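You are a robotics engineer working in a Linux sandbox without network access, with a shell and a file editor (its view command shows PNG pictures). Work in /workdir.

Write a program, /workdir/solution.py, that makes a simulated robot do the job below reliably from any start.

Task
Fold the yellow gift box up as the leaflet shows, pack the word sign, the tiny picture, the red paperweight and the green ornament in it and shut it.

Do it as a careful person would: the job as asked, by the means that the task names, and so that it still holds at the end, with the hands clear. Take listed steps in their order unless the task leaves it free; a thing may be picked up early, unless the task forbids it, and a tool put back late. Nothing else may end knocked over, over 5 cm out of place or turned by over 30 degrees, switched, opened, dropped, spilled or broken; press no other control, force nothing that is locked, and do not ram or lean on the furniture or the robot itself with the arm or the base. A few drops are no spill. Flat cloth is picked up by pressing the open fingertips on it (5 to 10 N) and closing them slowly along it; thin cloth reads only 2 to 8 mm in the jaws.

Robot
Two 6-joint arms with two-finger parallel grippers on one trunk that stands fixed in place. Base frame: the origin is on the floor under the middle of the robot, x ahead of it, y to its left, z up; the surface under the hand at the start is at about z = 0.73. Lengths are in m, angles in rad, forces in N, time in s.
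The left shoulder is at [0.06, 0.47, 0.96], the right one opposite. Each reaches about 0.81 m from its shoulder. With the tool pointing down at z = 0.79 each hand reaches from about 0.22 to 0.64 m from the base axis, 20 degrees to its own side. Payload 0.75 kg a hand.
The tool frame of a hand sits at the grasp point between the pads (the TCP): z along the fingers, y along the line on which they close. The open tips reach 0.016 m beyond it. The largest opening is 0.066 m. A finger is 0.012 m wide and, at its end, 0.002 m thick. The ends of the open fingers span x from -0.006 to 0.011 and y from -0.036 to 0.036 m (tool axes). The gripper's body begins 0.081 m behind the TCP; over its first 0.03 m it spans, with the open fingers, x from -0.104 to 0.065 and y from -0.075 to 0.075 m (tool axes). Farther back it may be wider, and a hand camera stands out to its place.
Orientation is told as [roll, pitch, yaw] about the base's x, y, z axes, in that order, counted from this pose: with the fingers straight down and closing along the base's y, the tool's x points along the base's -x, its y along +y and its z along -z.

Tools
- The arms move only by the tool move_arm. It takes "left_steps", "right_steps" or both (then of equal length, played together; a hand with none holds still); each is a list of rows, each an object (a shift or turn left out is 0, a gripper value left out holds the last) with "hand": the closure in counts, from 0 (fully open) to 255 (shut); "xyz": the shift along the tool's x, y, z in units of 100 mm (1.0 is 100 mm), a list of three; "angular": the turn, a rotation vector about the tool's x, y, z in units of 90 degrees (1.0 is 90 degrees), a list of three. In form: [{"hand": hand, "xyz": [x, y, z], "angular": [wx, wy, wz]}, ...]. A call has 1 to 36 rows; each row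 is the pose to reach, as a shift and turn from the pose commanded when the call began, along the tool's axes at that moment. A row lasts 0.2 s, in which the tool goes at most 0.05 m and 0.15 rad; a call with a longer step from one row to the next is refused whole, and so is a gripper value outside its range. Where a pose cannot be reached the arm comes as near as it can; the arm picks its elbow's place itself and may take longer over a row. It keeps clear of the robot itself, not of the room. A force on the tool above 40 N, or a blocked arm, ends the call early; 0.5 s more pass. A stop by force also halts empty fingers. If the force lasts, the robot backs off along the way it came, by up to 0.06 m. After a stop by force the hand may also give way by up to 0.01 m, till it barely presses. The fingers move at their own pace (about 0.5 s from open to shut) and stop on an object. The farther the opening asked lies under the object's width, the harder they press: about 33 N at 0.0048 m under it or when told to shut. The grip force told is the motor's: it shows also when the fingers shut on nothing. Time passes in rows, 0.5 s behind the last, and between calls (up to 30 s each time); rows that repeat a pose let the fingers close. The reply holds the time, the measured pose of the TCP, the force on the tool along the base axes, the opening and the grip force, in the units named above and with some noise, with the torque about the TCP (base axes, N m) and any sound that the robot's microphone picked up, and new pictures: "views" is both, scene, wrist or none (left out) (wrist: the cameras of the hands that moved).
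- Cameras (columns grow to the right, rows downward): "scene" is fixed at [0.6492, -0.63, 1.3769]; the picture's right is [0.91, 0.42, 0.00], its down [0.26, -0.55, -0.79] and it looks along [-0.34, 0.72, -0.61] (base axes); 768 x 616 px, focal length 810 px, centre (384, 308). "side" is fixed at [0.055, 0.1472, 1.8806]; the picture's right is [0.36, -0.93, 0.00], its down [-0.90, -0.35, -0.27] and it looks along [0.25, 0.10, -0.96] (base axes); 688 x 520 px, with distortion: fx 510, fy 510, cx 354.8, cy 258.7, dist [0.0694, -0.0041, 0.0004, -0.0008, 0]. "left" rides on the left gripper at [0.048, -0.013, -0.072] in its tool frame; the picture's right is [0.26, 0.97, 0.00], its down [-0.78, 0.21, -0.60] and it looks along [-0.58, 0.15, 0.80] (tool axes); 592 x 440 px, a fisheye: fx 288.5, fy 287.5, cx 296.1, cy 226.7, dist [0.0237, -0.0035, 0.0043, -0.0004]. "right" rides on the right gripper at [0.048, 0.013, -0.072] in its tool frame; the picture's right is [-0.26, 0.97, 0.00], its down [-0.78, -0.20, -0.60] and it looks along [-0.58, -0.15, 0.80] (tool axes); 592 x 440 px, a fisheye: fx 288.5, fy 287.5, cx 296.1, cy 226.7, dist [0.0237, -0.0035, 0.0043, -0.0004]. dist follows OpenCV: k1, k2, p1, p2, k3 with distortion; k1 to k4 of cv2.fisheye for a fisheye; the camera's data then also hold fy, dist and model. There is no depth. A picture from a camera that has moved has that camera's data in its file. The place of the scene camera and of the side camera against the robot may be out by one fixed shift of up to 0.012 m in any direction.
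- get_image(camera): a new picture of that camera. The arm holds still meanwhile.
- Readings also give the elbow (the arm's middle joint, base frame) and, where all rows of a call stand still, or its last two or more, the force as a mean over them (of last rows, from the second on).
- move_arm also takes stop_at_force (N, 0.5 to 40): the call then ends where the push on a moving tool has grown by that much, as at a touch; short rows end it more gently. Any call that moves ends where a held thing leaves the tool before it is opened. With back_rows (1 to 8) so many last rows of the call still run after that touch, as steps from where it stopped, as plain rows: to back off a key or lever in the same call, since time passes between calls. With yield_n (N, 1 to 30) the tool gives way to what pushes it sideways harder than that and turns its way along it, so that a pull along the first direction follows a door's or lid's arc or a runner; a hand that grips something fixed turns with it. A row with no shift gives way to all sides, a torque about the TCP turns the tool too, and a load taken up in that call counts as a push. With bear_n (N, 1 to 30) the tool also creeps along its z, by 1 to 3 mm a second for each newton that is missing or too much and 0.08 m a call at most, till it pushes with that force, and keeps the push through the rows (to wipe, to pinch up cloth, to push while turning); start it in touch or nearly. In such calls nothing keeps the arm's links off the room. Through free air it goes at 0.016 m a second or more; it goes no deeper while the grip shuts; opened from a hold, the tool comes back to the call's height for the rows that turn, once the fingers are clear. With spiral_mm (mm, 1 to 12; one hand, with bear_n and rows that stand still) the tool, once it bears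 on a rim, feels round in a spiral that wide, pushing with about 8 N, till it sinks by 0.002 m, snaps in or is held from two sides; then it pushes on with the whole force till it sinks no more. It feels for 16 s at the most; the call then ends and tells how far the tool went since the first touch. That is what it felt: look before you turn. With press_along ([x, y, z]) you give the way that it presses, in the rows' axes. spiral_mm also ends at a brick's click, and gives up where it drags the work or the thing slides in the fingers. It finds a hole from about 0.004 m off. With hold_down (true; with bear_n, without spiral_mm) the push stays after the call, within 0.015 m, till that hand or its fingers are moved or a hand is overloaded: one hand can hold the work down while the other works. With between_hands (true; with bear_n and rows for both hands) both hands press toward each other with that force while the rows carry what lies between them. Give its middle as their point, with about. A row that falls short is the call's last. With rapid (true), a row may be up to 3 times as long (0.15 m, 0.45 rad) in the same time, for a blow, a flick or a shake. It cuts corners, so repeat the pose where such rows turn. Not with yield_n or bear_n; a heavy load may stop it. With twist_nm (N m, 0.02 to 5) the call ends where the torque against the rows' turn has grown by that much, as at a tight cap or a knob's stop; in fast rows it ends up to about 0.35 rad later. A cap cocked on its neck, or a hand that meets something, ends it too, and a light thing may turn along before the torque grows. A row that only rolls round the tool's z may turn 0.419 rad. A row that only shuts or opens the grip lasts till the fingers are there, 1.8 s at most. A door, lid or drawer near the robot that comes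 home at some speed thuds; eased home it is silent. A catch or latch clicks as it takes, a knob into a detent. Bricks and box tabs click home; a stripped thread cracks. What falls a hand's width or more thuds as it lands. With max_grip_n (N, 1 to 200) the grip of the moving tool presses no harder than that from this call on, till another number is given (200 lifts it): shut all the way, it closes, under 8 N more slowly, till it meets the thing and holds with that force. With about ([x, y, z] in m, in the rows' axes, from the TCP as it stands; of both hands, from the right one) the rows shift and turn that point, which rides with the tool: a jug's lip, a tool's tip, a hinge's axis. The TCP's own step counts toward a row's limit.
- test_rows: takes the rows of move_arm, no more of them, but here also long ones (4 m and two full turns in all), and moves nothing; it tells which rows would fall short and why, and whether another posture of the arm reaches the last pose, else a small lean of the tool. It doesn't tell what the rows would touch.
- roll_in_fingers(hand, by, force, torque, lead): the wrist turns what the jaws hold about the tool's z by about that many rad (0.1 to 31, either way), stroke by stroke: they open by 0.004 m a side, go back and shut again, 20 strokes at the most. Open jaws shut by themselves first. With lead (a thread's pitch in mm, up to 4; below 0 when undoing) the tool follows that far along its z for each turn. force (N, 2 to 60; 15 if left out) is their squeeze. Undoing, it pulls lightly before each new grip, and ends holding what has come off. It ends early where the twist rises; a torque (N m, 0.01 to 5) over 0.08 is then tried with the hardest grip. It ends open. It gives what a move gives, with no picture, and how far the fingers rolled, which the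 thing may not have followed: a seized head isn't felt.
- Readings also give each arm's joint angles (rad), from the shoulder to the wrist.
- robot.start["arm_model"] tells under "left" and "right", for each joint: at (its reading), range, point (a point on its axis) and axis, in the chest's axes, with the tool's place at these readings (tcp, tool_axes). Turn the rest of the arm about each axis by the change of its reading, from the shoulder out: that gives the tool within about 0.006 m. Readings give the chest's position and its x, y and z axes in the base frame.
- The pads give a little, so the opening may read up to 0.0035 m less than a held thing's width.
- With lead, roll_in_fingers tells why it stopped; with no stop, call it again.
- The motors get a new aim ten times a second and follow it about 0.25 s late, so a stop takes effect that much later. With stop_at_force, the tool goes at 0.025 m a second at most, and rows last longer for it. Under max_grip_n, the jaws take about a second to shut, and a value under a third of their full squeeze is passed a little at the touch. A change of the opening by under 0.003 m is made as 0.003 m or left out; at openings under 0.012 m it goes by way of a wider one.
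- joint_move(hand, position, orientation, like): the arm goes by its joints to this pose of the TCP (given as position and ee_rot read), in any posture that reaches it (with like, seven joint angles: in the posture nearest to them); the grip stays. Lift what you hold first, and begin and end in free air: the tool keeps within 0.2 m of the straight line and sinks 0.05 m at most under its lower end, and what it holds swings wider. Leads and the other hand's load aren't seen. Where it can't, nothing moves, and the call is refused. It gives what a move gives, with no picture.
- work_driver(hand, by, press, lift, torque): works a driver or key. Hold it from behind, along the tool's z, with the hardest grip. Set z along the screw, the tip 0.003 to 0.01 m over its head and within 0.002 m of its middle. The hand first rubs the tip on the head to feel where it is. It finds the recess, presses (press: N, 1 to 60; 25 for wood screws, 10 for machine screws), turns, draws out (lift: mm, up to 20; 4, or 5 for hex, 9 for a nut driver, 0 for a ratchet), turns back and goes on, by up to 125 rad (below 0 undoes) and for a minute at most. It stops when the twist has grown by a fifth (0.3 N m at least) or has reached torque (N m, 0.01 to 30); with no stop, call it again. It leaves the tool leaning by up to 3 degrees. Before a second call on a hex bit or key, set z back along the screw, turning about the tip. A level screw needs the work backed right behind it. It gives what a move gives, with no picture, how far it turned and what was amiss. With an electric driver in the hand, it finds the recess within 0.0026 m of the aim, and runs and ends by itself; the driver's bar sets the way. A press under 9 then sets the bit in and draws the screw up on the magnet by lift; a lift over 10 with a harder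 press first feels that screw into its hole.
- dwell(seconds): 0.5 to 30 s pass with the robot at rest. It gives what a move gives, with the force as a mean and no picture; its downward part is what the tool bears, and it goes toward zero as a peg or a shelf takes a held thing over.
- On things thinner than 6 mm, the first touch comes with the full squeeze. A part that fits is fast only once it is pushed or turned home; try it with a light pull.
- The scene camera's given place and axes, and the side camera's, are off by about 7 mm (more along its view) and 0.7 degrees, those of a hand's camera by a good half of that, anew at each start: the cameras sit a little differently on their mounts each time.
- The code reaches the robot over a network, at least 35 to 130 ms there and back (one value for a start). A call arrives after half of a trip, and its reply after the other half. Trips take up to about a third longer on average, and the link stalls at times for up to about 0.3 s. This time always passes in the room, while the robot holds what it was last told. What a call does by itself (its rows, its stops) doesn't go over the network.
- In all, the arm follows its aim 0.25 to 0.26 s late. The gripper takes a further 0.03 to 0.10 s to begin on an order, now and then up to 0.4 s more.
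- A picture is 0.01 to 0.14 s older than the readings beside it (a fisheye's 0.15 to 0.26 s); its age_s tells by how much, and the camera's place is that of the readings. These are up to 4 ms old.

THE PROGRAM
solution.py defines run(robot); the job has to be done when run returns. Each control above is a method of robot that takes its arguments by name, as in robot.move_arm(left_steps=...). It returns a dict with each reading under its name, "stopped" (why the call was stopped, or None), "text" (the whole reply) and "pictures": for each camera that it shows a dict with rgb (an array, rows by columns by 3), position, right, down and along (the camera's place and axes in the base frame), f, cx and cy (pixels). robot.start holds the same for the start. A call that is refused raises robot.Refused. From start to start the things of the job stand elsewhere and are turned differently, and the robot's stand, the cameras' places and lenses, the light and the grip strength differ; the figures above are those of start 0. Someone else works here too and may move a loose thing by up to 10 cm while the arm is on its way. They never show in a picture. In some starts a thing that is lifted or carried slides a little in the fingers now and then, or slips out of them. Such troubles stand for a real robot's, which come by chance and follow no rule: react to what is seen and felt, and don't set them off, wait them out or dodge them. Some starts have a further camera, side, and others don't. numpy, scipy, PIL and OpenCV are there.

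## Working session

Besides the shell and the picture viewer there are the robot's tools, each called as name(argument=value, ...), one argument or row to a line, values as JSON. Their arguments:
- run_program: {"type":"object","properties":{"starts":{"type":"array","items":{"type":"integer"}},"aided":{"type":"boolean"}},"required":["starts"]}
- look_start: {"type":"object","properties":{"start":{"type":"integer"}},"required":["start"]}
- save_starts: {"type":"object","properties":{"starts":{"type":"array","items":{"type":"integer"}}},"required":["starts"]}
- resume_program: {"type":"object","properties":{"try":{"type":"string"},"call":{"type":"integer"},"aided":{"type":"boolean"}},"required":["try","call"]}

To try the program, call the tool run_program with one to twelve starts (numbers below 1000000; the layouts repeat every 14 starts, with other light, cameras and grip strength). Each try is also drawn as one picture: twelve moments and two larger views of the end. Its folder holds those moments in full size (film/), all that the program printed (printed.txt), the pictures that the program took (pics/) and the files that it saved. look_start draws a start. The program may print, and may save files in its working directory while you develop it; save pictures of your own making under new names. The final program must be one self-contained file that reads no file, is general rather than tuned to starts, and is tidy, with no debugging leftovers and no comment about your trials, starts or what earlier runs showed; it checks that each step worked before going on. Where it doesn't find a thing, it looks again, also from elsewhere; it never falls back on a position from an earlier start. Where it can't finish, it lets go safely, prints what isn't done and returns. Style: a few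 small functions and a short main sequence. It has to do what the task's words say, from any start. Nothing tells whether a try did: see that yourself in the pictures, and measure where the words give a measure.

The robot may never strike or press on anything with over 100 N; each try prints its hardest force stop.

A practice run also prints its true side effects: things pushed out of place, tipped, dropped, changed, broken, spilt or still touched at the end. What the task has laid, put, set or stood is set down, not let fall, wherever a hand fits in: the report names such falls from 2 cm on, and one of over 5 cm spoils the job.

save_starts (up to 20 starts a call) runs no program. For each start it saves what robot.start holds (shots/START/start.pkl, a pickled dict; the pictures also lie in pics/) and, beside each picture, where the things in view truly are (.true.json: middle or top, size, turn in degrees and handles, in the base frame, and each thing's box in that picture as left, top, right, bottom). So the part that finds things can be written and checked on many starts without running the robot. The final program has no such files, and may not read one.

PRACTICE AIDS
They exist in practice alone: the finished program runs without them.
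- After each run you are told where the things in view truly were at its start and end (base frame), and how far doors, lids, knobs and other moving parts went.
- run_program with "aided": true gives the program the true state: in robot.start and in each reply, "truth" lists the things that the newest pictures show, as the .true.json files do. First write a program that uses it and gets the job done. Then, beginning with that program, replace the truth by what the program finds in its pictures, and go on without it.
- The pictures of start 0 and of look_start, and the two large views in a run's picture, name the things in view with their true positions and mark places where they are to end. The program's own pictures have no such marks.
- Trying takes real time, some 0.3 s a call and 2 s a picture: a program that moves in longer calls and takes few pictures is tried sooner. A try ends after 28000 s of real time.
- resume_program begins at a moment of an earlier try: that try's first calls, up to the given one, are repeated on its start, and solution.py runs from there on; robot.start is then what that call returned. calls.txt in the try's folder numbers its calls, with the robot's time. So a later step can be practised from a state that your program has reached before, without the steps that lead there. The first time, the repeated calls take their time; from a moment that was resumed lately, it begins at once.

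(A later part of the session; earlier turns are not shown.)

```bash
cd /workdir && wc -l src/*.py box.py && cat src/p1.py src/p2.py
```

```text
   131 src/p1.py
   237 src/p2.py
   135 src/p3.py
   276 src/p4.py
    82 src/p5.py
   333 src/p6.py
   220 src/p7.py
   366 src/p8.py
    65 src/p9.py
  1845 box.py
  3690 total
"""Folds the gift box as its leaflet shows, packs the four gifts in it and shuts it.

Poses are 4x4 matrices in the base frame, in m. Points on the box, the gifts and the fingers are in mm,
and crease angles in degrees. The box's frame lies under the middle of its base, with y towards the lid.
"""
import re
from collections import namedtuple
from contextlib import suppress
from itertools import product

import cv2
import numpy as np
from numpy.linalg import inv, norm
from scipy.ndimage import distance_transform_edt, gaussian_filter, gaussian_filter1d, map_coordinates, maximum_filter1d
from scipy.spatial import cKDTree
from scipy.spatial.transform import Rotation

X, Y, Z = np.eye(3)
TABLE = 0.73


class Trouble(Exception):
    """Something did not go as planned."""


# ---------------------------------------------------------------- geometry

def sin(degrees):
    return np.sin(np.radians(degrees))


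def cos(degrees):
    return np.cos(np.radians(degrees))


def unit(v):
    return np.asarray(v, float) / norm(v)


def turn(axis, degrees):
    """The rotation about a unit axis."""
    K = np.array([[0, -axis[2], axis[1]], [axis[2], 0, -axis[0]], [-axis[1], axis[0], 0]])
    return np.eye(3) + sin(degrees) * K + (1 - cos(degrees)) * K @ K


def rotvec(R):
    return Rotation.from_matrix(R).as_rotvec()


def pose(position, axes=np.eye(3)):
    T = np.eye(4)
    T[:3, :3], T[:3, 3] = axes, position
    return T


def twist(six):
    return pose(six[:3], Rotation.from_rotvec(six[3:]).as_matrix())


def apply(T, points):
    return np.asarray(points) @ T[:3, :3].T + T[:3, 3]


def moved(T, mm):
    return pose(np.asarray(mm) / 1000) @ T


def backed(T, mm):
    """The tool's pose drawn back along its fingers."""
    return moved(T, -T[:3, 2] * mm)


def blend(A, B, share):
    step = Rotation.from_rotvec(share * rotvec(A[:3, :3].T @ B[:3, :3])).as_matrix()
    return pose(A[:3, 3] * (1 - share) + B[:3, 3] * share, A[:3, :3] @ step)


def gap(A, B):
    """The distance (m) and the angle (rad) between two poses."""
    return norm(A[:3, 3] - B[:3, 3]), norm(rotvec(A[:3, :3].T @ B[:3, :3]))


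def aim(fingers, back):
    """Tool axes with the fingers along one direction and the hand's bulky side towards another."""
    z = unit(fingers)
    x = -unit(back - (back @ z) * z)
    return np.array([x, np.cross(z, x), z]).T


def lean(way, tilt, back=None):
    """Tool axes with the fingers tilted from straight down towards a level direction."""
    return aim(unit(way) * sin(tilt) - Z * cos(tilt), way if back is None else back)


def block(*spans, step=12):
    """Points on the faces of a cuboid."""
    axes = [np.linspace(low, high, int((high - low) / step) + 2) for low, high in spans]
    points = np.stack(np.meshgrid(*axes), -1).reshape(-1, 3)
    return points[((points == points.min(0)) | (points == points.max(0))).any(1)]


def cloud(*parts):
    return cKDTree(np.vstack([np.zeros(3), *parts]))


def distance(things, points):
    """How near (mm, 60 at the most) the points come to a cloud."""
    return min(things.query(points, distance_upper_bound=0.06)[0].min(), 0.06) * 1000


class Frame:
    """A frame that lies on the table."""

    def __init__(self, x, y, yaw):
        self.x, self.y, self.yaw = x, y, yaw
        self.T = pose([x, y, TABLE], turn(Z, yaw))

    def point(self, mm):
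        return apply(self.T, np.asarray(mm) / 1000)

    def way(self, v):
        return self.T[:3, :3] @ v

    def local(self, points):
        return apply(inv(self.T), points) * 1000

    def tool(self, mm, axes, finger):
        """The tool's pose, with these axes, that puts a point of the fingers at a point of the frame."""
        return self.T @ pose((np.asarray(mm) - axes @ finger) / 1000, axes)


# ---------------------------------------------------------------- the arms

HANDS = {'left': -1, 'right': 1}
DOWN = np.diag([-1.0, 1, -1])
OPEN = 66
TIP = np.array([0, 0, 16.0])
LIMITS = np.array([[-3.04, 3.04], [-1.8, 1.22], [0.45, 3.1], [-3.04, 3.04], [0.03, 2.19], [-3.04, 3.04]])
STIFFNESS = np.array([70, 280, 330, 32, 130, 30.0])  # N m per rad
# How far the joints stay behind their orders (rad), as a constant and per m of reach.
SAG = np.array([[0, 22, -13, 0, 8, 0], [0, -60, 35, 0, -20, 0]]) / 1000
DEADBAND = np.array([[1.4, 3.5, 7.5, 3.7, 3.2, 1.5], [0, 23, 0, 0, 0, 0]]) / 1000
# The robot's own shelf lies behind this x and below this z.
SHELF = 0.175, 0.85
FINGER = np.array([(x * (6 + 21 * min(t, 1)), y, 16 - 64 * t) for t in np.arange(0, 1.45, 0.12)
                   for x in (-1, 0, 1) for y in (4 * min(t, 1), 2 + 26 * min(t, 1))])
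PALM = np.vstack([block((-22, 18), (-77, 77), (-100, -75)), block((-40, 22), (-32, 32), (-230, -100), step=16),
                  block((-120, -40), (-23, 23), (-140, -96), step=16), block((18, 65), (-22, 22), (-95, -70), step=16)])
FOREARM = np.array([(cos(a), sin(a)) for a in range(0, 360, 45)]) * 0.03


def wrapped(angle):
    return (angle + np.pi) % (2 * np.pi) - np.pi


def toe(axes, across=0.0):
    """The lowest point of the shut fingertips, or of the one whose inner face is that far from the middle."""
    return np.array([-6 * np.clip(axes[2, 0] * 20, -1, 1), across or -2 * np.clip(axes[2, 1] * 5, -1, 1), 16])


def fingertip(axes, way, opening):
    """The tip of the finger that lies towards a direction."""
    return np.array([0, opening / 2 * np.sign(axes[:, 1] @ way), 16])


class Arm:
    """One arm: its shape, its errors, where it is, and what it must be told to get somewhere."""

    def __init__(self, name, reply):
        self.name, self.side = name, HANDS[name]
        self.shoulder = np.array([0.06, -0.47 * self.side, 0.96])
        self.offset, self.mount = np.zeros((2, 6))  # errors of the joints' readings and of the camera's place
        self.bias, self.sag, self.heading, self.load = np.zeros((4, 6))
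        self.read(reply)
        self.command, self.goal, self.grip, self.astray = self.reading, self.q, OPEN, False

    def read(self, reply):
        name = self.name
        self.reading = pose(reply[name + '_position'], Rotation.from_euler('xyz', reply[name + '_ee_rot']).as_matrix() @ DOWN)
        self.opening, self.squeeze = reply[name + '_opening'] * 1000, reply[name + '_grasp_force']
        self.force = norm(reply[name + '_wrist_force'])
        self.q = np.delete(reply[name + '_joint angles'], 2)
        try:
            finer = self.joints(self.reading, self.q)
        except Trouble:
            return
        if np.abs(finer - self.q).max() < 0.01:
            self.q = finer

    def chain(self, q):
        """The tool's pose at these joint angles, a point on each joint's axis, and the axes."""
        place, R, points, axes = self.shoulder, np.eye(3), [], []
        roll = Z * self.side
        for axis, angle, link in zip((roll, Y, Y, roll, Y, roll), np.degrees(q), (0 * Z, X * 0.06 + Z * 0.3, Z * 0.3, 0 * Z, 0 * Z, Z * 0.2)):
            points.append(place)
            axes.append(R @ axis)
            R = R @ turn(axis, angle)
            place = place + R @ link
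        return pose(place, R), np.array(points), np.array(axes)

    def joints(self, T, near=None):
        """The joint angles that give a pose."""
        wrist = T[:3, 3] - 0.2 * T[:3, 2] - self.shoulder
        far, upper, bend = norm(wrist), np.hypot(0.06, 0.3), np.arctan2(0.06, 0.3)
        if far > upper + 0.299:
            raise Trouble('the %s hand does not reach' % self.name)
        swing = np.arctan2(wrist[1], wrist[0])
        lift = np.arctan2(norm(wrist[:2]), wrist[2]) - np.arccos((upper ** 2 + far ** 2 - 0.09) / (2 * upper * far)) - bend
        elbow = np.pi - np.arccos((upper ** 2 + 0.09 - far ** 2) / (0.6 * upper)) + bend
        M = (turn(Z, np.degrees(swing)) @ turn(Y, np.degrees(lift + elbow))).T @ T[:3, :3]
        first, pitch, last = np.arctan2(M[1, 2], M[0, 2]), np.arccos(np.clip(M[2, 2], -1, 1)), np.arctan2(M[2, 1], -M[2, 0])
        postures = [np.array([self.side * swing, lift, elbow, self.side * wrapped(first + flip), pitch * np.cos(flip),
                              self.side * wrapped(last + flip)]) for flip in (0, np.pi)]
        return postures[0] if near is None else min(postures, key=lambda q: np.abs(wrapped(q - near)).sum())

    @property
    def pose(self):
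        return self.chain(self.q + self.offset)[0]

    def point(self, finger):
        return apply(self.pose, np.asarray(finger) / 1000)

    def hull(self, q=None, opening=None):
        """Points on both fingers, the palm and the forearm; as they stand now, unless told otherwise."""
        T, points, axes = self.chain(self.q + self.offset if q is None else q)
        finger = FINGER + Y * (self.opening if opening is None else opening) / 2
        forearm = np.linspace(points[2], points[3], 14)[:, None] + FOREARM @ [axes[2], np.cross(axes[2], axes[3])]
        return [apply(T, part / 1000) for part in (finger, finger * (1, -1, 1), PALM)] + [forearm.reshape(-1, 3)]

    def sweep(self, poses, opening):
        """The arm's hulls at the poses, and the room (mm) left to its limits, the table and the shelf."""
        try:
            Q = np.array([self.joints(T) for T in poses])
        except Trouble:
            return None, -np.inf
        slack = min((Q - LIMITS[:, 0]).min(), (LIMITS[:, 1] - Q).min(), 1.5 - np.abs(np.diff(Q, axis=0)).max(initial=0))
        if slack < 0:
            return None, -np.inf
        hulls = np.array([np.vstack(self.hull(q, opening)) for q in Q])
        shelf = np.maximum(hulls[..., 0] - SHELF[0], hulls[..., 2] - SHELF[1]).min()
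        return hulls, min(slack * 150, shelf * 1000, (hulls[:, 2 * len(FINGER):, 2].min() - TABLE) * 1000)

    def orders(self, poses, forces=None, finger=TIP):
        """Joint orders that take the true tool through the poses while a point of the fingers exerts the forces."""
        q, before, orders = self.q if forces is None else self.goal, self.load, []
        for i, T in enumerate(poses):
            last, q = q, self.joints(T, q + self.offset) - self.offset
            _, points, axes = self.chain(q)
            if forces is None:
                self.load = before * max(0, 1 - (i + 1) / min(3, len(poses)))
            else:
                self.load = np.cross(axes, apply(T, finger / 1000) - points) @ forces[i] / STIFFNESS
            reach = np.array([1, norm((points[4] - points[0])[:2])])
            self.heading = np.clip(self.heading + (q - last) / 0.0012, -1, 1)
            self.sag = reach @ SAG + self.bias
            orders.append(q + self.load + self.sag + self.heading * (reach @ DEADBAND))
        self.goal = q
        return orders

    def row(self, T):
        step = inv(self.command) @ T
        return dict(hand=int(round(255 * (1 - self.grip / OPEN))), xyz=(step[:3, 3] * 10).tolist(),
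                    angular=(rotvec(step[:3, :3]) / (np.pi / 2)).tolist())


class Rig:
    """Moves both arms."""

    def __init__(self, robot):
        self.robot, self.heard, self.slipped = robot, '', False
        self.left, self.right = self.arms = [Arm(name, robot.start) for name in HANDS]

    def other(self, arm):
        return self.right if arm is self.left else self.left

    def call(self, control, **arguments):
        try:
            reply = getattr(self.robot, control)(**arguments)
        except self.robot.Refused as refusal:
            raise Trouble('a move was refused: %s' % refusal)
        self.heard += ' '.join(re.findall('heard: .*', reply['text']))
        if control != 'get_image':
            for arm in self.arms:
                arm.read(reply)
        return reply

    def play(self, orders, **options):
        """Sends joint orders, {arm: [q, ...]}, as rows."""
        rows, last = [], {arm: arm.command for arm in orders}
        for i in range(max(map(len, orders.values()))):
            new = {arm: arm.chain(Q[min(i, len(Q) - 1)])[0] for arm, Q in orders.items()}
            count = int(max(max(np.divide(gap(last[arm], new[arm]), (0.048, 0.145))) for arm in orders)) + 1
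            rows += [{arm: blend(last[arm], new[arm], (k + 1) / count) for arm in orders} for k in range(count)]
            last = new
        while rows:
            sent, rows = rows[:36], rows[36:]
            reply = self.call('move_arm', **{arm.name + '_steps': [arm.row(row[arm]) for row in sent] for arm in orders}, **options)
            for arm in orders:
                arm.command = sent[-1][arm]
            rows = self.unplayed(reply, sent) + rows

    def unplayed(self, reply, sent):
        """The rows that are to be sent again because a call ended early."""
        if 'out of reach' in reply['text']:
            for arm in sent[0]:
                arm.command, arm.load, arm.astray = arm.chain(arm.q + arm.sag)[0], np.zeros(6), True
            raise Trouble('a hand fell short')
        if not reply['stopped']:
            return []
        for arm in self.arms:
            if arm in sent[0]:
                arm.command, arm.load = arm.reading, np.zeros(6)
            else:
                arm.astray = True
        if 'left the tool' not in reply['stopped']:
            raise Trouble('a hand was stopped by force')
        self.slipped = True
        rest = sent[int(re.search(r'row (\d+)', reply['stopped']).group(1)) - 1:]
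        return [{arm: blend(arm.command, T, share) for arm, T in rest[0].items()} for share in (0.33, 0.67)] + rest

    def go(self, arm, *poses, step=15, grip=None, rest=1, free=True, **options):
        """Moves along straight lines, step mm to a row. Where the hand ends free, the miss corrects later orders."""
        path = [arm.pose]
        for T in poses:
            last = path[-1]
            count = max(1, int(np.ceil(max(np.divide(gap(last, T), (step / 1000, min(0.1, step * 0.008)))) - 1e-6)))
            path += [blend(last, T, (i + 1) / count) for i in range(count)]
        if step > 6:
            path[-1:] = [blend(*path[-2:], share) for share in (0.6, 0.9, 1)]
        if grip is not None:
            arm.grip = min(grip, OPEN)
        start, Q = arm.q, arm.orders(path[1:])
        self.play({arm: Q + Q[-1:] * rest}, **options)
        if free and rest:
            arm.bias = arm.bias + np.clip(arm.goal - arm.q, -0.007, 0.007) * np.where(np.abs(arm.q - start) > 0.004, 0.45, 0.15)

    def bear(self, arm, poses, forces, finger=TIP, **options):
        """Moves a row to a pose, with the forces."""
        Q = arm.orders(poses, forces, finger)
        self.play({arm: Q + Q[-1:]}, **options)

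    def regain(self, arm):
        """Gives an arm whose command is in doubt a known one again."""
        arm.astray = False
        self.call('joint_move', hand=arm.name, position=arm.command[:3, 3].tolist(), like=np.insert(arm.q, 2, 0).tolist(),
                  orientation=Rotation.from_matrix(arm.command[:3, :3] @ DOWN).as_euler('xyz').tolist())

    def wait(self, seconds):
        self.call('dwell', seconds=seconds)


class Strut:
    """A hand that keeps its place along one direction by pushing as hard as that takes."""

    def __init__(self, arm, finger, way):
        self.arm, self.finger, self.way, self.force, self.target = arm, finger, way, 0.0, None

    def orders(self, T, extra=0):
        self.target = apply(T, self.finger / 1000)
        return self.arm.orders([T] * 3, [self.way * self.force + extra] * 3, self.finger)

    def learn(self):
        _, points, axes = self.arm.chain(self.arm.q)
        place = self.arm.point(self.finger)
        give = ((np.cross(axes, place - points) @ self.way) ** 2 / STIFFNESS).sum()
        self.force = np.clip(self.force + 0.8 * ((self.target - place) @ self.way) / give, 0, 14)
```

```bash
cd /workdir && cat src/p3.py src/p4.py
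```

```text
# ---------------------------------------------------------------- the box

CARD = 3.0
Panel = namedtuple('Panel', 'parent crease way outline')


def make_panels():
    """The flat blank: each panel's parent, a point of its crease, the way it extends from there, and its outline."""
    middle = {
        'base': (None, (0, 0), Y, [(85.5, -70.6), (85.5, 70.6)]),
        'front': ('base', (0, -70.6), -Y, [(85.5, -70.6), (85.5, -109.5)]),
        'top': ('front', (0, -109.5), -Y, [(82.5, -109.5), (82.3, -116.4)]),
        'inner': ('top', (0, -116.4), -Y, [(82.3, -116.4), (81.3, -154.9), (65.5, -154.9), (63, -157.4), (31.5, -157.4), (29, -154.9)]),
        'back': ('base', (0, 70.6), Y, [(85.5, 70.6), (85.5, 109.7)]),
        'lid': ('back', (0, 109.7), Y, [(81.2, 109.7), (81.2, 241)]),
        'tuck': ('lid', (0, 241), Y, [(76.2, 241), (65.3, 273)])}
    paired = {
        'side': ('base', (85.5, 0), X, [(85.5, -67.2), (125, -67.2), (125, 67.2), (85.5, 67.2)]),
        'front ear': ('%s side', (0, -67.2), -Y, [(88.5, -67.2), (88.5, -117.9), (113.6, -117.9), (123, -97), (123, -67.2)]),
        'back ear': ('%s side', (0, 67.2), Y, [(88.5, 67.2), (88.5, 114.4), (113.2, 114.4), (123, 94), (123, 67.2)]),
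        'wing': ('lid', (81.2, 0), X, [(81.2, 115), (90.8, 118.5), (100.1, 128.2), (107.1, 139.4), (112.5, 151.5), (112.5, 223.4), (81.2, 235.7)])}
    panels = {name: Panel(parent, np.array([*crease, CARD / 2]), way, np.array(half + [(-x, y) for x, y in half[::-1]]))
              for name, (parent, crease, way, half) in middle.items()}
    for (hand, s), (name, (parent, crease, way, outline)) in product(HANDS.items(), paired.items()):
        panels[hand + ' ' + name] = Panel(parent.replace('%s', hand), np.array([*crease, CARD / 2]) * (s, 1, 1), way * (s, 1, 1),
                                          np.array(outline) * (s, 1))
    return panels


PANELS = make_panels()
NAMES = list(PANELS)
SIDES = 'right side', 'left side'


def make_edges():
    """Points on all edges of both faces: their panel, place, direction, way into the panel, and crease (-1 on a cut edge)."""
    rows = []
    for name, panel in PANELS.items():
        spin = np.sign(cv2.contourArea(np.float32(panel.outline), True))
        for a, b in zip(panel.outline, np.roll(panel.outline, -1, 0)):
            along = np.r_[unit(b - a), 0]
            for p in np.linspace(a, b, 2 * int(np.ceil(norm(b - a) / 4)) + 1)[1::2]:
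                joined = [other for other in NAMES if other != name
                          and cv2.pointPolygonTest(np.float32(PANELS[other].outline), tuple(p), True) > -0.2]
                crease = NAMES.index(name if joined[0] == panel.parent else joined[0]) if joined else -1
                rows += [(NAMES.index(name), (*p, z), along, spin * np.cross(Z, along), crease) for z in (0, CARD)]
    return [np.array(column) for column in zip(*rows)]


OWNER, FLAT, ALONG, INWARD, CREASE = make_edges()
STENCILS = [cv2.erode(cv2.fillPoly(np.zeros((600, 600), np.uint8), [np.int32((panel.outline + 300) * 8 + 0.5)], 1, shift=3),
                      np.ones((2, 2), np.uint8)) for panel in PANELS.values()]


def folded(angles):
    """Where each panel is (mm, box frame) at these crease angles."""
    places = {'base': np.eye(4)}
    for name in NAMES[1:]:
        parent, crease, way, _ = PANELS[name]
        R = turn(np.cross(way, Z), angles.get(name, 0))
        places[name] = places[parent] @ pose(crease - R @ crease, R)
    return places


def side_of(name):
    return HANDS.get(name.split()[0], 0)


class Box(Frame):
    """Where the box lies and how far each of its creases is folded."""

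    def __init__(self, x, y, yaw, angles):
        super().__init__(x, y, yaw)
        self.angles = {**dict.fromkeys(NAMES, 0), **angles}

    def bent(self, angles):
        return Box(self.x, self.y, self.yaw, {**self.angles, **angles})

    def at(self, x, y, yaw):
        return Box(x, y, yaw, self.angles)

    def edges(self, shift=0.0):
        """The edge points, shifted along their edges, and which of them show as edges."""
        places = np.array(list(folded(self.angles).values()))[OWNER]
        bend = np.array([self.angles[name] for name in NAMES] + [0])[CREASE]
        flat = FLAT + shift * ALONG + INWARD * (FLAT[:, 2] / 2 * np.tan(np.radians(np.clip(bend, 0, 120)) / 2))[:, None]
        return self.point(np.einsum('nij,nj->ni', places[:, :3, :3], flat) + places[:, :3, 3]), (CREASE < 0) | (bend > 25)

    def faces(self):
        """The outlines of both faces of each panel."""
        return [self.point(apply(M, np.insert(panel.outline, 2, z, 1)))
                for M, panel in zip(folded(self.angles).values(), PANELS.values()) for z in (0, CARD)]

    def standing(self, spared=()):
        """Points on what stands up from the table, leaving out the spared panels."""
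        points = self.edges()[0]
        return points[(points[:, 2] > TABLE + 0.012) & ~np.isin(OWNER, [NAMES.index(name) for name in spared])]

    def under_shelf(self):
        return self.edges()[0][:, 0].min() < SHELF[0] + 0.006

    def in_sight(self, eye, points):
        """Which of the points no panel hides from the eye."""
        seen = np.ones(len(points), bool)
        for M, stencil in zip(folded(self.angles).values(), STENCILS):
            start, ends = apply(inv(M), self.local(points)), apply(inv(M), self.local(eye))
            t = (CARD / 2 - start[:, 2]) / (ends[2] - start[:, 2] + 1e-9)
            u, v = np.clip((start + t[:, None] * (ends - start))[:, :2] + 300.5, 0, 599).astype(int).T
            seen &= ~((t > 0) & (t < 1) & (stencil[v, u] > 0))
        return seen

    def tipped(self, y, degrees):
        """The move that tips the box about its line at y, so that the other end rises."""
        T = self.T @ pose(Y * y / 1000)
        return T @ pose(0, turn(X, -np.sign(y) * degrees)) @ inv(T)


class Flap:
    """A flap whose parent lies on the table, seen at one place along its crease."""

    def __init__(self, name, along):
        panel = PANELS[name]
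        self.inward, self.along = -panel.way, np.abs(np.cross(Z, panel.way))
        self.crease = panel.crease + self.along * along
        self.length = ((panel.outline - panel.crease[:2]) @ panel.way[:2]).max()

    def out(self, angle):
        """The way from the crease to the free edge."""
        return Z * sin(angle) - self.inward * cos(angle)

    def under(self, angle, radius):
        """A point of the face that lay on the table."""
        return self.crease + self.out(angle) * radius - self.out(angle + 90) * CARD / 2


# ---------------------------------------------------------------- seeing the box

def sample(image, uv, outside=0.0):
    if image.ndim == 3:
        return np.stack([sample(layer, uv, outside) for layer in np.moveaxis(image, -1, 0)], -1)
    return map_coordinates(image, [uv[..., 1], uv[..., 0]], order=1, cval=outside)


def painted(shape, polygons):
    image = np.zeros(shape, np.uint8)
    for polygon in polygons:
        cv2.fillPoly(image, [np.int32(np.clip(polygon, -3e3, 3e3) * 8 + 0.5)], 1, shift=3)
    return image


def convex(points):
    return cv2.convexHull(np.float32(points))[:, 0]


def square(size):
    return np.ones((size, size), np.uint8)


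class View:
    """A picture. In it, card is 1 on yellow card, -1 off it and 0 where it is too dark; clear is 0 on the robot's hands."""

    def __init__(self, picture, arms, arm=None):
        self.picture, self.arm = picture, arm
        u, _, v = np.linalg.svd(np.array([picture['right'], picture['down'], picture['along']]).T)
        self.told = pose(picture['position'], u @ v)
        if arm:
            self.q, self.held = arm.q, inv(arm.reading) @ self.told
        self.smooth = gaussian_filter(np.float32(picture['rgb']), (0.7, 0.7, 0))
        self.mark_hands(arms)
        self.mark_card()
        self.mark_tones()

    def camera(self, errors=None):
        if not self.arm:
            return self.told
        offset, mount = (self.arm.offset, self.arm.mount) if errors is None else errors
        return self.arm.chain(self.q + offset)[0] @ twist(mount) @ self.held

    def project(self, points, camera=None):
        x, y, z = np.moveaxis(apply(inv(self.camera() if camera is None else camera), points), -1, 0)
        picture, k = self.picture, self.picture.get('dist')
        if picture.get('model') == 'fisheye':
            r = np.hypot(x, y) + 1e-12
            angle = np.minimum(np.arctan2(r, z), 1.75)
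            u, v = np.array([x, y]) * angle * np.polyval([*k[::-1], 1], angle ** 2) / r
        else:
            u, v = np.array([x, y]) / np.maximum(z, 1e-3)
            if k is not None:
                u, v = np.array([u, v]) * np.polyval([k[4], k[1], k[0], 1], np.minimum(u * u + v * v, 2))
        return np.stack([picture['cx'] + picture['f'] * u, picture['cy'] + picture.get('fy', picture['f']) * v], -1)

    def mark_hands(self, arms):
        ahead = inv(self.camera())
        parts = [part[apply(ahead, part)[:, 2] > 0.005] for arm in arms for part in arm.hull()[:2 if arm is self.arm else 4]]
        hidden = painted(self.smooth.shape[:2], [convex(self.project(part)) for part in parts if len(part)])
        self.clear = 1.0 - cv2.dilate(hidden, square(13))

    def mark_card(self):
        red, green, blue = np.moveaxis(self.smooth + 8, -1, 0)
        self.yellow, warm = np.log(green / blue), np.log(red / green)
        tint = self.yellow - warm
        bright = tint[green > 0.75 * np.percentile(green, 90)]
        wood = np.median(np.r_[0.1, bright[(bright > 0) & (bright < 0.27)]])
        card = np.median(np.r_[0.6, bright[bright > wood + 0.12]])
        self.card = np.where((tint > wood + np.clip(0.45 * (card - wood), 0.07, 0.22)) & (warm > -0.1), 1.0, -1.0) * (green > 62)
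        near = cv2.dilate(np.uint8(self.card > 0), square(11)) * self.clear
        light = np.log(self.smooth + 20)
        self.slopes = [np.stack(np.gradient(layer)[::-1], -1) * near[..., None]
                       for layer in (light[..., 1] / 0.025, (light[..., 1] - light[..., 2]) / 0.02)]

    def mark_tones(self):
        """Redness, blueness and brightness, with the table's wood as the standard."""
        red, green, blue = np.moveaxis(np.log(self.smooth + 12), -1, 0)
        tones = np.stack([red - green, blue - green, green], -1)
        wood = (self.card < 0) & (red > blue) & (np.abs(red - green - 0.1) < 0.2)
        wood &= green >= np.median(np.r_[0, green[wood]])
        self.tones = tones - np.median(np.vstack([tones[wood], (0.14, -0.2, 5.3)]), 0) + (0.14, -0.2, 0)

    def outline(self):
        """Points on the outline of the card, and their outward normals."""
        slope = np.stack(np.gradient(self.yellow)[::-1], -1)
        size = norm(slope, axis=-1)
        v, u = np.nonzero((size > 0.02) & (self.card != 0))
        p, n, peak = np.c_[u, v], -slope[v, u] / size[v, u, None], size[v, u]
        before, after = sample(size, p - n), sample(size, p + n)
        keep = (peak >= before) & (peak > after) & (sample(self.card, p - 3 * n) > 0.9)
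        keep &= (sample(self.card, p + 3 * n) < -0.9) & (sample(self.card, p + 5 * n) < -0.9)
        p = p + n * (0.5 * (before - after) / np.minimum(before - 2 * peak + after, -1e-6))[:, None]
        return p[keep][::3], n[keep][::3]

    def cover(self, box):
        return painted(self.card.shape, [self.project(face) for face in box.faces()]).astype(float)

    def edges(self, box):
        """The edge points of the box that should show: their numbers, pixels and normals."""
        points, real = box.edges()
        uv = self.project(points)
        along = self.project(box.edges(1.0)[0]) - uv
        size = norm(along, axis=1)
        shown = box.in_sight(self.camera()[:3, 3], points) & (sample(self.clear, uv) > 0.5) & (points[:, 0] > SHELF[0] + 0.01)
        index = np.nonzero(real & shown & (size > 0.15))[0]
        return index, uv[index], along[index, ::-1] * (1, -1) / size[index, None]

    def evidence(self, uv, normals, reach):
        """How much each pixel along the normals looks like an edge, from 0 to 1."""
        line = uv[:, None] + np.arange(-reach, reach + 1)[:, None] * normals[:, None]
        size = np.sqrt(sum((sample(slope, line) * normals[:, None]).sum(-1) ** 2 for slope in self.slopes))
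        return (size / np.hypot(1, maximum_filter1d(size, 7))) ** 2

    def support(self, box):
        """How much the picture bears out each edge point that should show, from 0 to 1."""
        return self.evidence(*self.edges(box)[1:], 4)[:, 3:6].max(1)


def ground(cell):
    x, y = np.meshgrid(np.arange(-0.1, 0.95, cell), np.arange(-0.65, 0.75, cell))
    return np.stack([x, y, np.full_like(x, TABLE)], -1)


def search(box, views, yaws):
    """The place, anywhere on the table, where the box best covers the card in the views."""
    grid, best = ground(0.005), (-np.inf, box)
    seen = [np.float32(sample(view.card * view.clear, view.project(grid))) for view in views]
    for yaw in yaws:
        score, faces = 0, box.at(box.x, box.y, yaw).faces()
        for view, card in zip(views, seen):
            eye = view.camera()[:3, 3]
            shadows = [eye + (face - eye) * (TABLE - eye[2]) / np.minimum(face[:, 2:] - eye[2], -0.03) for face in faces]
            shape = painted((131, 131), [(shadow[:, :2] - (box.x, box.y)) / 0.005 + 65 for shadow in shadows])
            score = score + cv2.filter2D(card, -1, np.float32(shape), borderType=cv2.BORDER_CONSTANT)
        if score.max() > best[0]:
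            best = score.max(), box.at(*grid.reshape(-1, 3)[score.argmax(), :2], yaw)
    return best[1]


def pair_outlines(box, view, found, radius):
    """Matches points found on the card's outline with edge points of the box: their numbers, the pixels and the normals."""
    index, uv, normals = view.edges(box)
    cover = view.cover(box)
    ahead, behind = (sample(cover, uv + s * normals, 1) for s in (2, -2))
    outer = (np.minimum(ahead, behind) < 0.3) & (np.abs(ahead - behind) > 0.5)
    normals = (normals * np.sign(behind - ahead)[:, None])[outer]
    reach = 2.5 * radius + 8
    miss, k = cKDTree(np.c_[uv[outer], normals * reach]).query(np.c_[found[0], found[1] * reach])
    return index[outer][k[miss < reach]], found[0][miss < reach], normals[k[miss < reach]]


def calibrate(box, views, arms, radii):
    """Fits the flat blank's place and the arms' errors to its outline in the views. Gives it and the share of points that fit."""
    sigma = np.r_[0.01, 0.01, 3, ([0.01, 0.02, 0.02, 0.04, 0.04, 0.04] + [0.004] * 3 + [0.007] * 3) * len(arms)]
    mean = np.r_[box.x, box.y, box.yaw, np.zeros(12 * len(arms))]
    x = np.r_[0, 0, 0, np.ravel([(arm.offset, arm.mount) for arm in arms])] / sigma
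    outlines = [view.outline() for view in views]

    def unpack(x):
        values = mean + x * sigma
        return box.at(*values[:3]), dict(zip(arms, values[3:].reshape(-1, 2, 6)))

    def misses(x):
        blank, errors = unpack(x)
        points = blank.edges()[0]
        return np.concatenate([((view.project(points[index], view.camera(errors[view.arm])) - uv) * normals).sum(1)
                               for view, (index, uv, normals) in zip(views, pairs)])

    for radius in radii:
        pairs = [pair_outlines(unpack(x)[0], view, found, radius) for view, found in zip(views, outlines)]
        for _ in range(3):
            r = misses(x)
            J = np.array([misses(x + 1e-3 * step) - r for step in np.eye(len(x))]).T / 1e-3
            weight = 1 / (1 + (2 * r / radius) ** 2) / (1.5 * radius) ** 2
            x = x - np.linalg.solve(J.T @ (J * weight[:, None]) + np.eye(len(x)), J.T @ (weight * r) + x)
        for arm, errors in unpack(x)[1].items():
            arm.offset, arm.mount = errors
    good = np.abs(misses(x)) < 1.5
    return unpack(x)[0], good.sum() / max(len(good), 100 * len(views))


def track(box, views, creases=(), spreads=(1, 0.5, 0.15)):
    """The place near the box's, and the angles of these creases, that put its edges best on those in the views."""
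    sigma = np.r_[0.012, 0.012, 3, [12] * len(creases)]
    mean = np.r_[box.x, box.y, box.yaw, [box.angles[name] for name in creases]]
    x, random = np.zeros(len(sigma)), np.random.default_rng(0)

    def made(x):
        values = mean + x * sigma
        return box.at(*values[:3]).bent(dict(zip(creases, values[3:])))

    for spread in spreads:
        reach, nudged = int(8 + 50 * spread), np.array([made(x + 0.02 * step).edges()[0] for step in np.eye(len(x))])
        shown = [(view, *view.edges(made(x))) for view in views]
        J = np.hstack([((view.project(nudged[:, index]) - uv) * normals).sum(-1) / 0.02 for view, index, uv, normals in shown])
        evidence = np.vstack([view.evidence(uv, normals, reach) for view, _, uv, normals in shown])
        centre, scatter = np.zeros(len(x)), np.eye(len(x)) * spread ** 2
        for blur in np.geomspace(max(5 * spread, 1), 0.7, 7):
            steps = random.multivariate_normal(centre, scatter, 600)
            table = np.pad(gaussian_filter1d(evidence, blur), ((0, 0), (1, 1)))
            score = table[np.arange(len(table)), np.clip(steps @ J + reach + 1.5, 0, 2 * reach + 2).astype(int)].sum(1)
            best = steps[np.argsort(2 / blur * ((x + steps) ** 2).sum(1) - score)[:40]]
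            centre, scatter = best.mean(0), np.cov(best.T) * 1.3 + 1e-6 * np.eye(len(x))
        x = x + centre
    return made(x)


def agreement(box, views):
    """How well the box explains the views: its edges lie on edges, and it covers the card."""
    return sum((view.support(box) - 0.4).sum() + (view.cover(box) * view.card * view.clear).sum() / 120 for view in views)


def certainty(box, views):
    """The share of the box's edges that the views bear out."""
    support = np.concatenate([view.support(box) for view in views])
    return support.sum() / max(len(support), 200)


def doubtful(box, views, name):
    """Whether the views leave many of a panel's edges unsupported."""
    support = np.concatenate([view.support(box)[OWNER[view.edges(box)[0]] == NAMES.index(name)] for view in views])
    return (0.55 - support).sum() > 1


def recognise(box, views, likely):
    """The box's place near where it was, and the angles of some creases, which have likely values, as the views show them."""
    box = track(box, views)
    for _ in range(3):
        before = box
        for name, values in likely.items():
            angles = np.r_[box.angles[name], -90 if 'ear' in name else -15:min(max(values) + 40, 125):5]
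            box = box.bent({name: max(angles, key=lambda a: agreement(box.bent({name: a}), views) - np.abs(a - values).min() / 6)})
        box = track(box, views, list(likely), (0.5, 0.15))
        if gap(before.T, box.T)[0] < 0.003:
            break
    return box


class Table:
    """The table from above: its top, the board with the gifts, and points on that and on anything tall."""

    def __init__(self, views):
        self.grid, layers = ground(0.005), []
        for view in views:
            uv, rays = view.project(self.grid), apply(inv(view.camera()), self.grid)
            shown = (sample(view.clear, uv) > 0.5) & (rays[..., 2] > 0.42 * norm(rays, axis=-1))
            layers.append(np.ma.array(sample(view.tones, uv), mask=np.dstack([~shown] * 3)))
        _, blue, light = np.moveaxis(np.ma.median(np.ma.stack(layers), 0).filled(-9), -1, 0)
        top = max(self.patches((blue < -0.12) & (light > -0.6)), key=np.count_nonzero, default=light > -9)
        inside = (self.depth(top) > 7) & (self.grid[..., 0] > SHELF[0] + 0.03)
        tall = self.patches(inside & (blue > -0.12) & (light > -0.35))
        board = min(self.patches(inside & (light < -0.4)), key=lambda patch: abs(patch.sum() - 1700), default=top & False)
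        self.margin, self.free, self.board = self.depth(top), -self.depth(np.any([board, *tall], 0)), self.grid[board]
        self.low = [self.board + Z * 0.008, self.grid[self.depth(board) > 17] + Z * 0.033]
        self.tall = [self.grid[patch & (self.depth(patch) < 6)][::2] + Z * z for patch in tall for z in np.arange(0, 0.33, 0.012)]

    @staticmethod
    def patches(mask):
        """The larger connected parts of a mask, filled out to convex ones."""
        count, labels = cv2.connectedComponents(cv2.morphologyEx(np.uint8(mask), cv2.MORPH_OPEN, square(3)))
        parts = [np.argwhere(labels == k)[:, ::-1] for k in range(1, count)]
        return [painted(mask.shape, [convex(part)]) > 0 for part in parts if len(part) > 150]

    @staticmethod
    def depth(patch):
        """How far (mm) each cell lies inside a patch; below zero outside it."""
        return 5 * (distance_transform_edt(patch) - distance_transform_edt(~patch))

    def room_for(self, box):
        """The room (mm) that the box has there, from the table's edge, the things on it and the shelf."""
        corners = box.point(np.insert(PANELS['base'].outline, 2, 0, 1))
        rooms = [sample(layer, (points - self.grid[0, 0])[:, :2] / 0.005).min() for layer, points in ((self.margin, corners), (self.free, box.edges()[0]))]
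        return min(*rooms, (box.standing()[:, 0].min(initial=1) - SHELF[0] + 0.015) * 1000)
```

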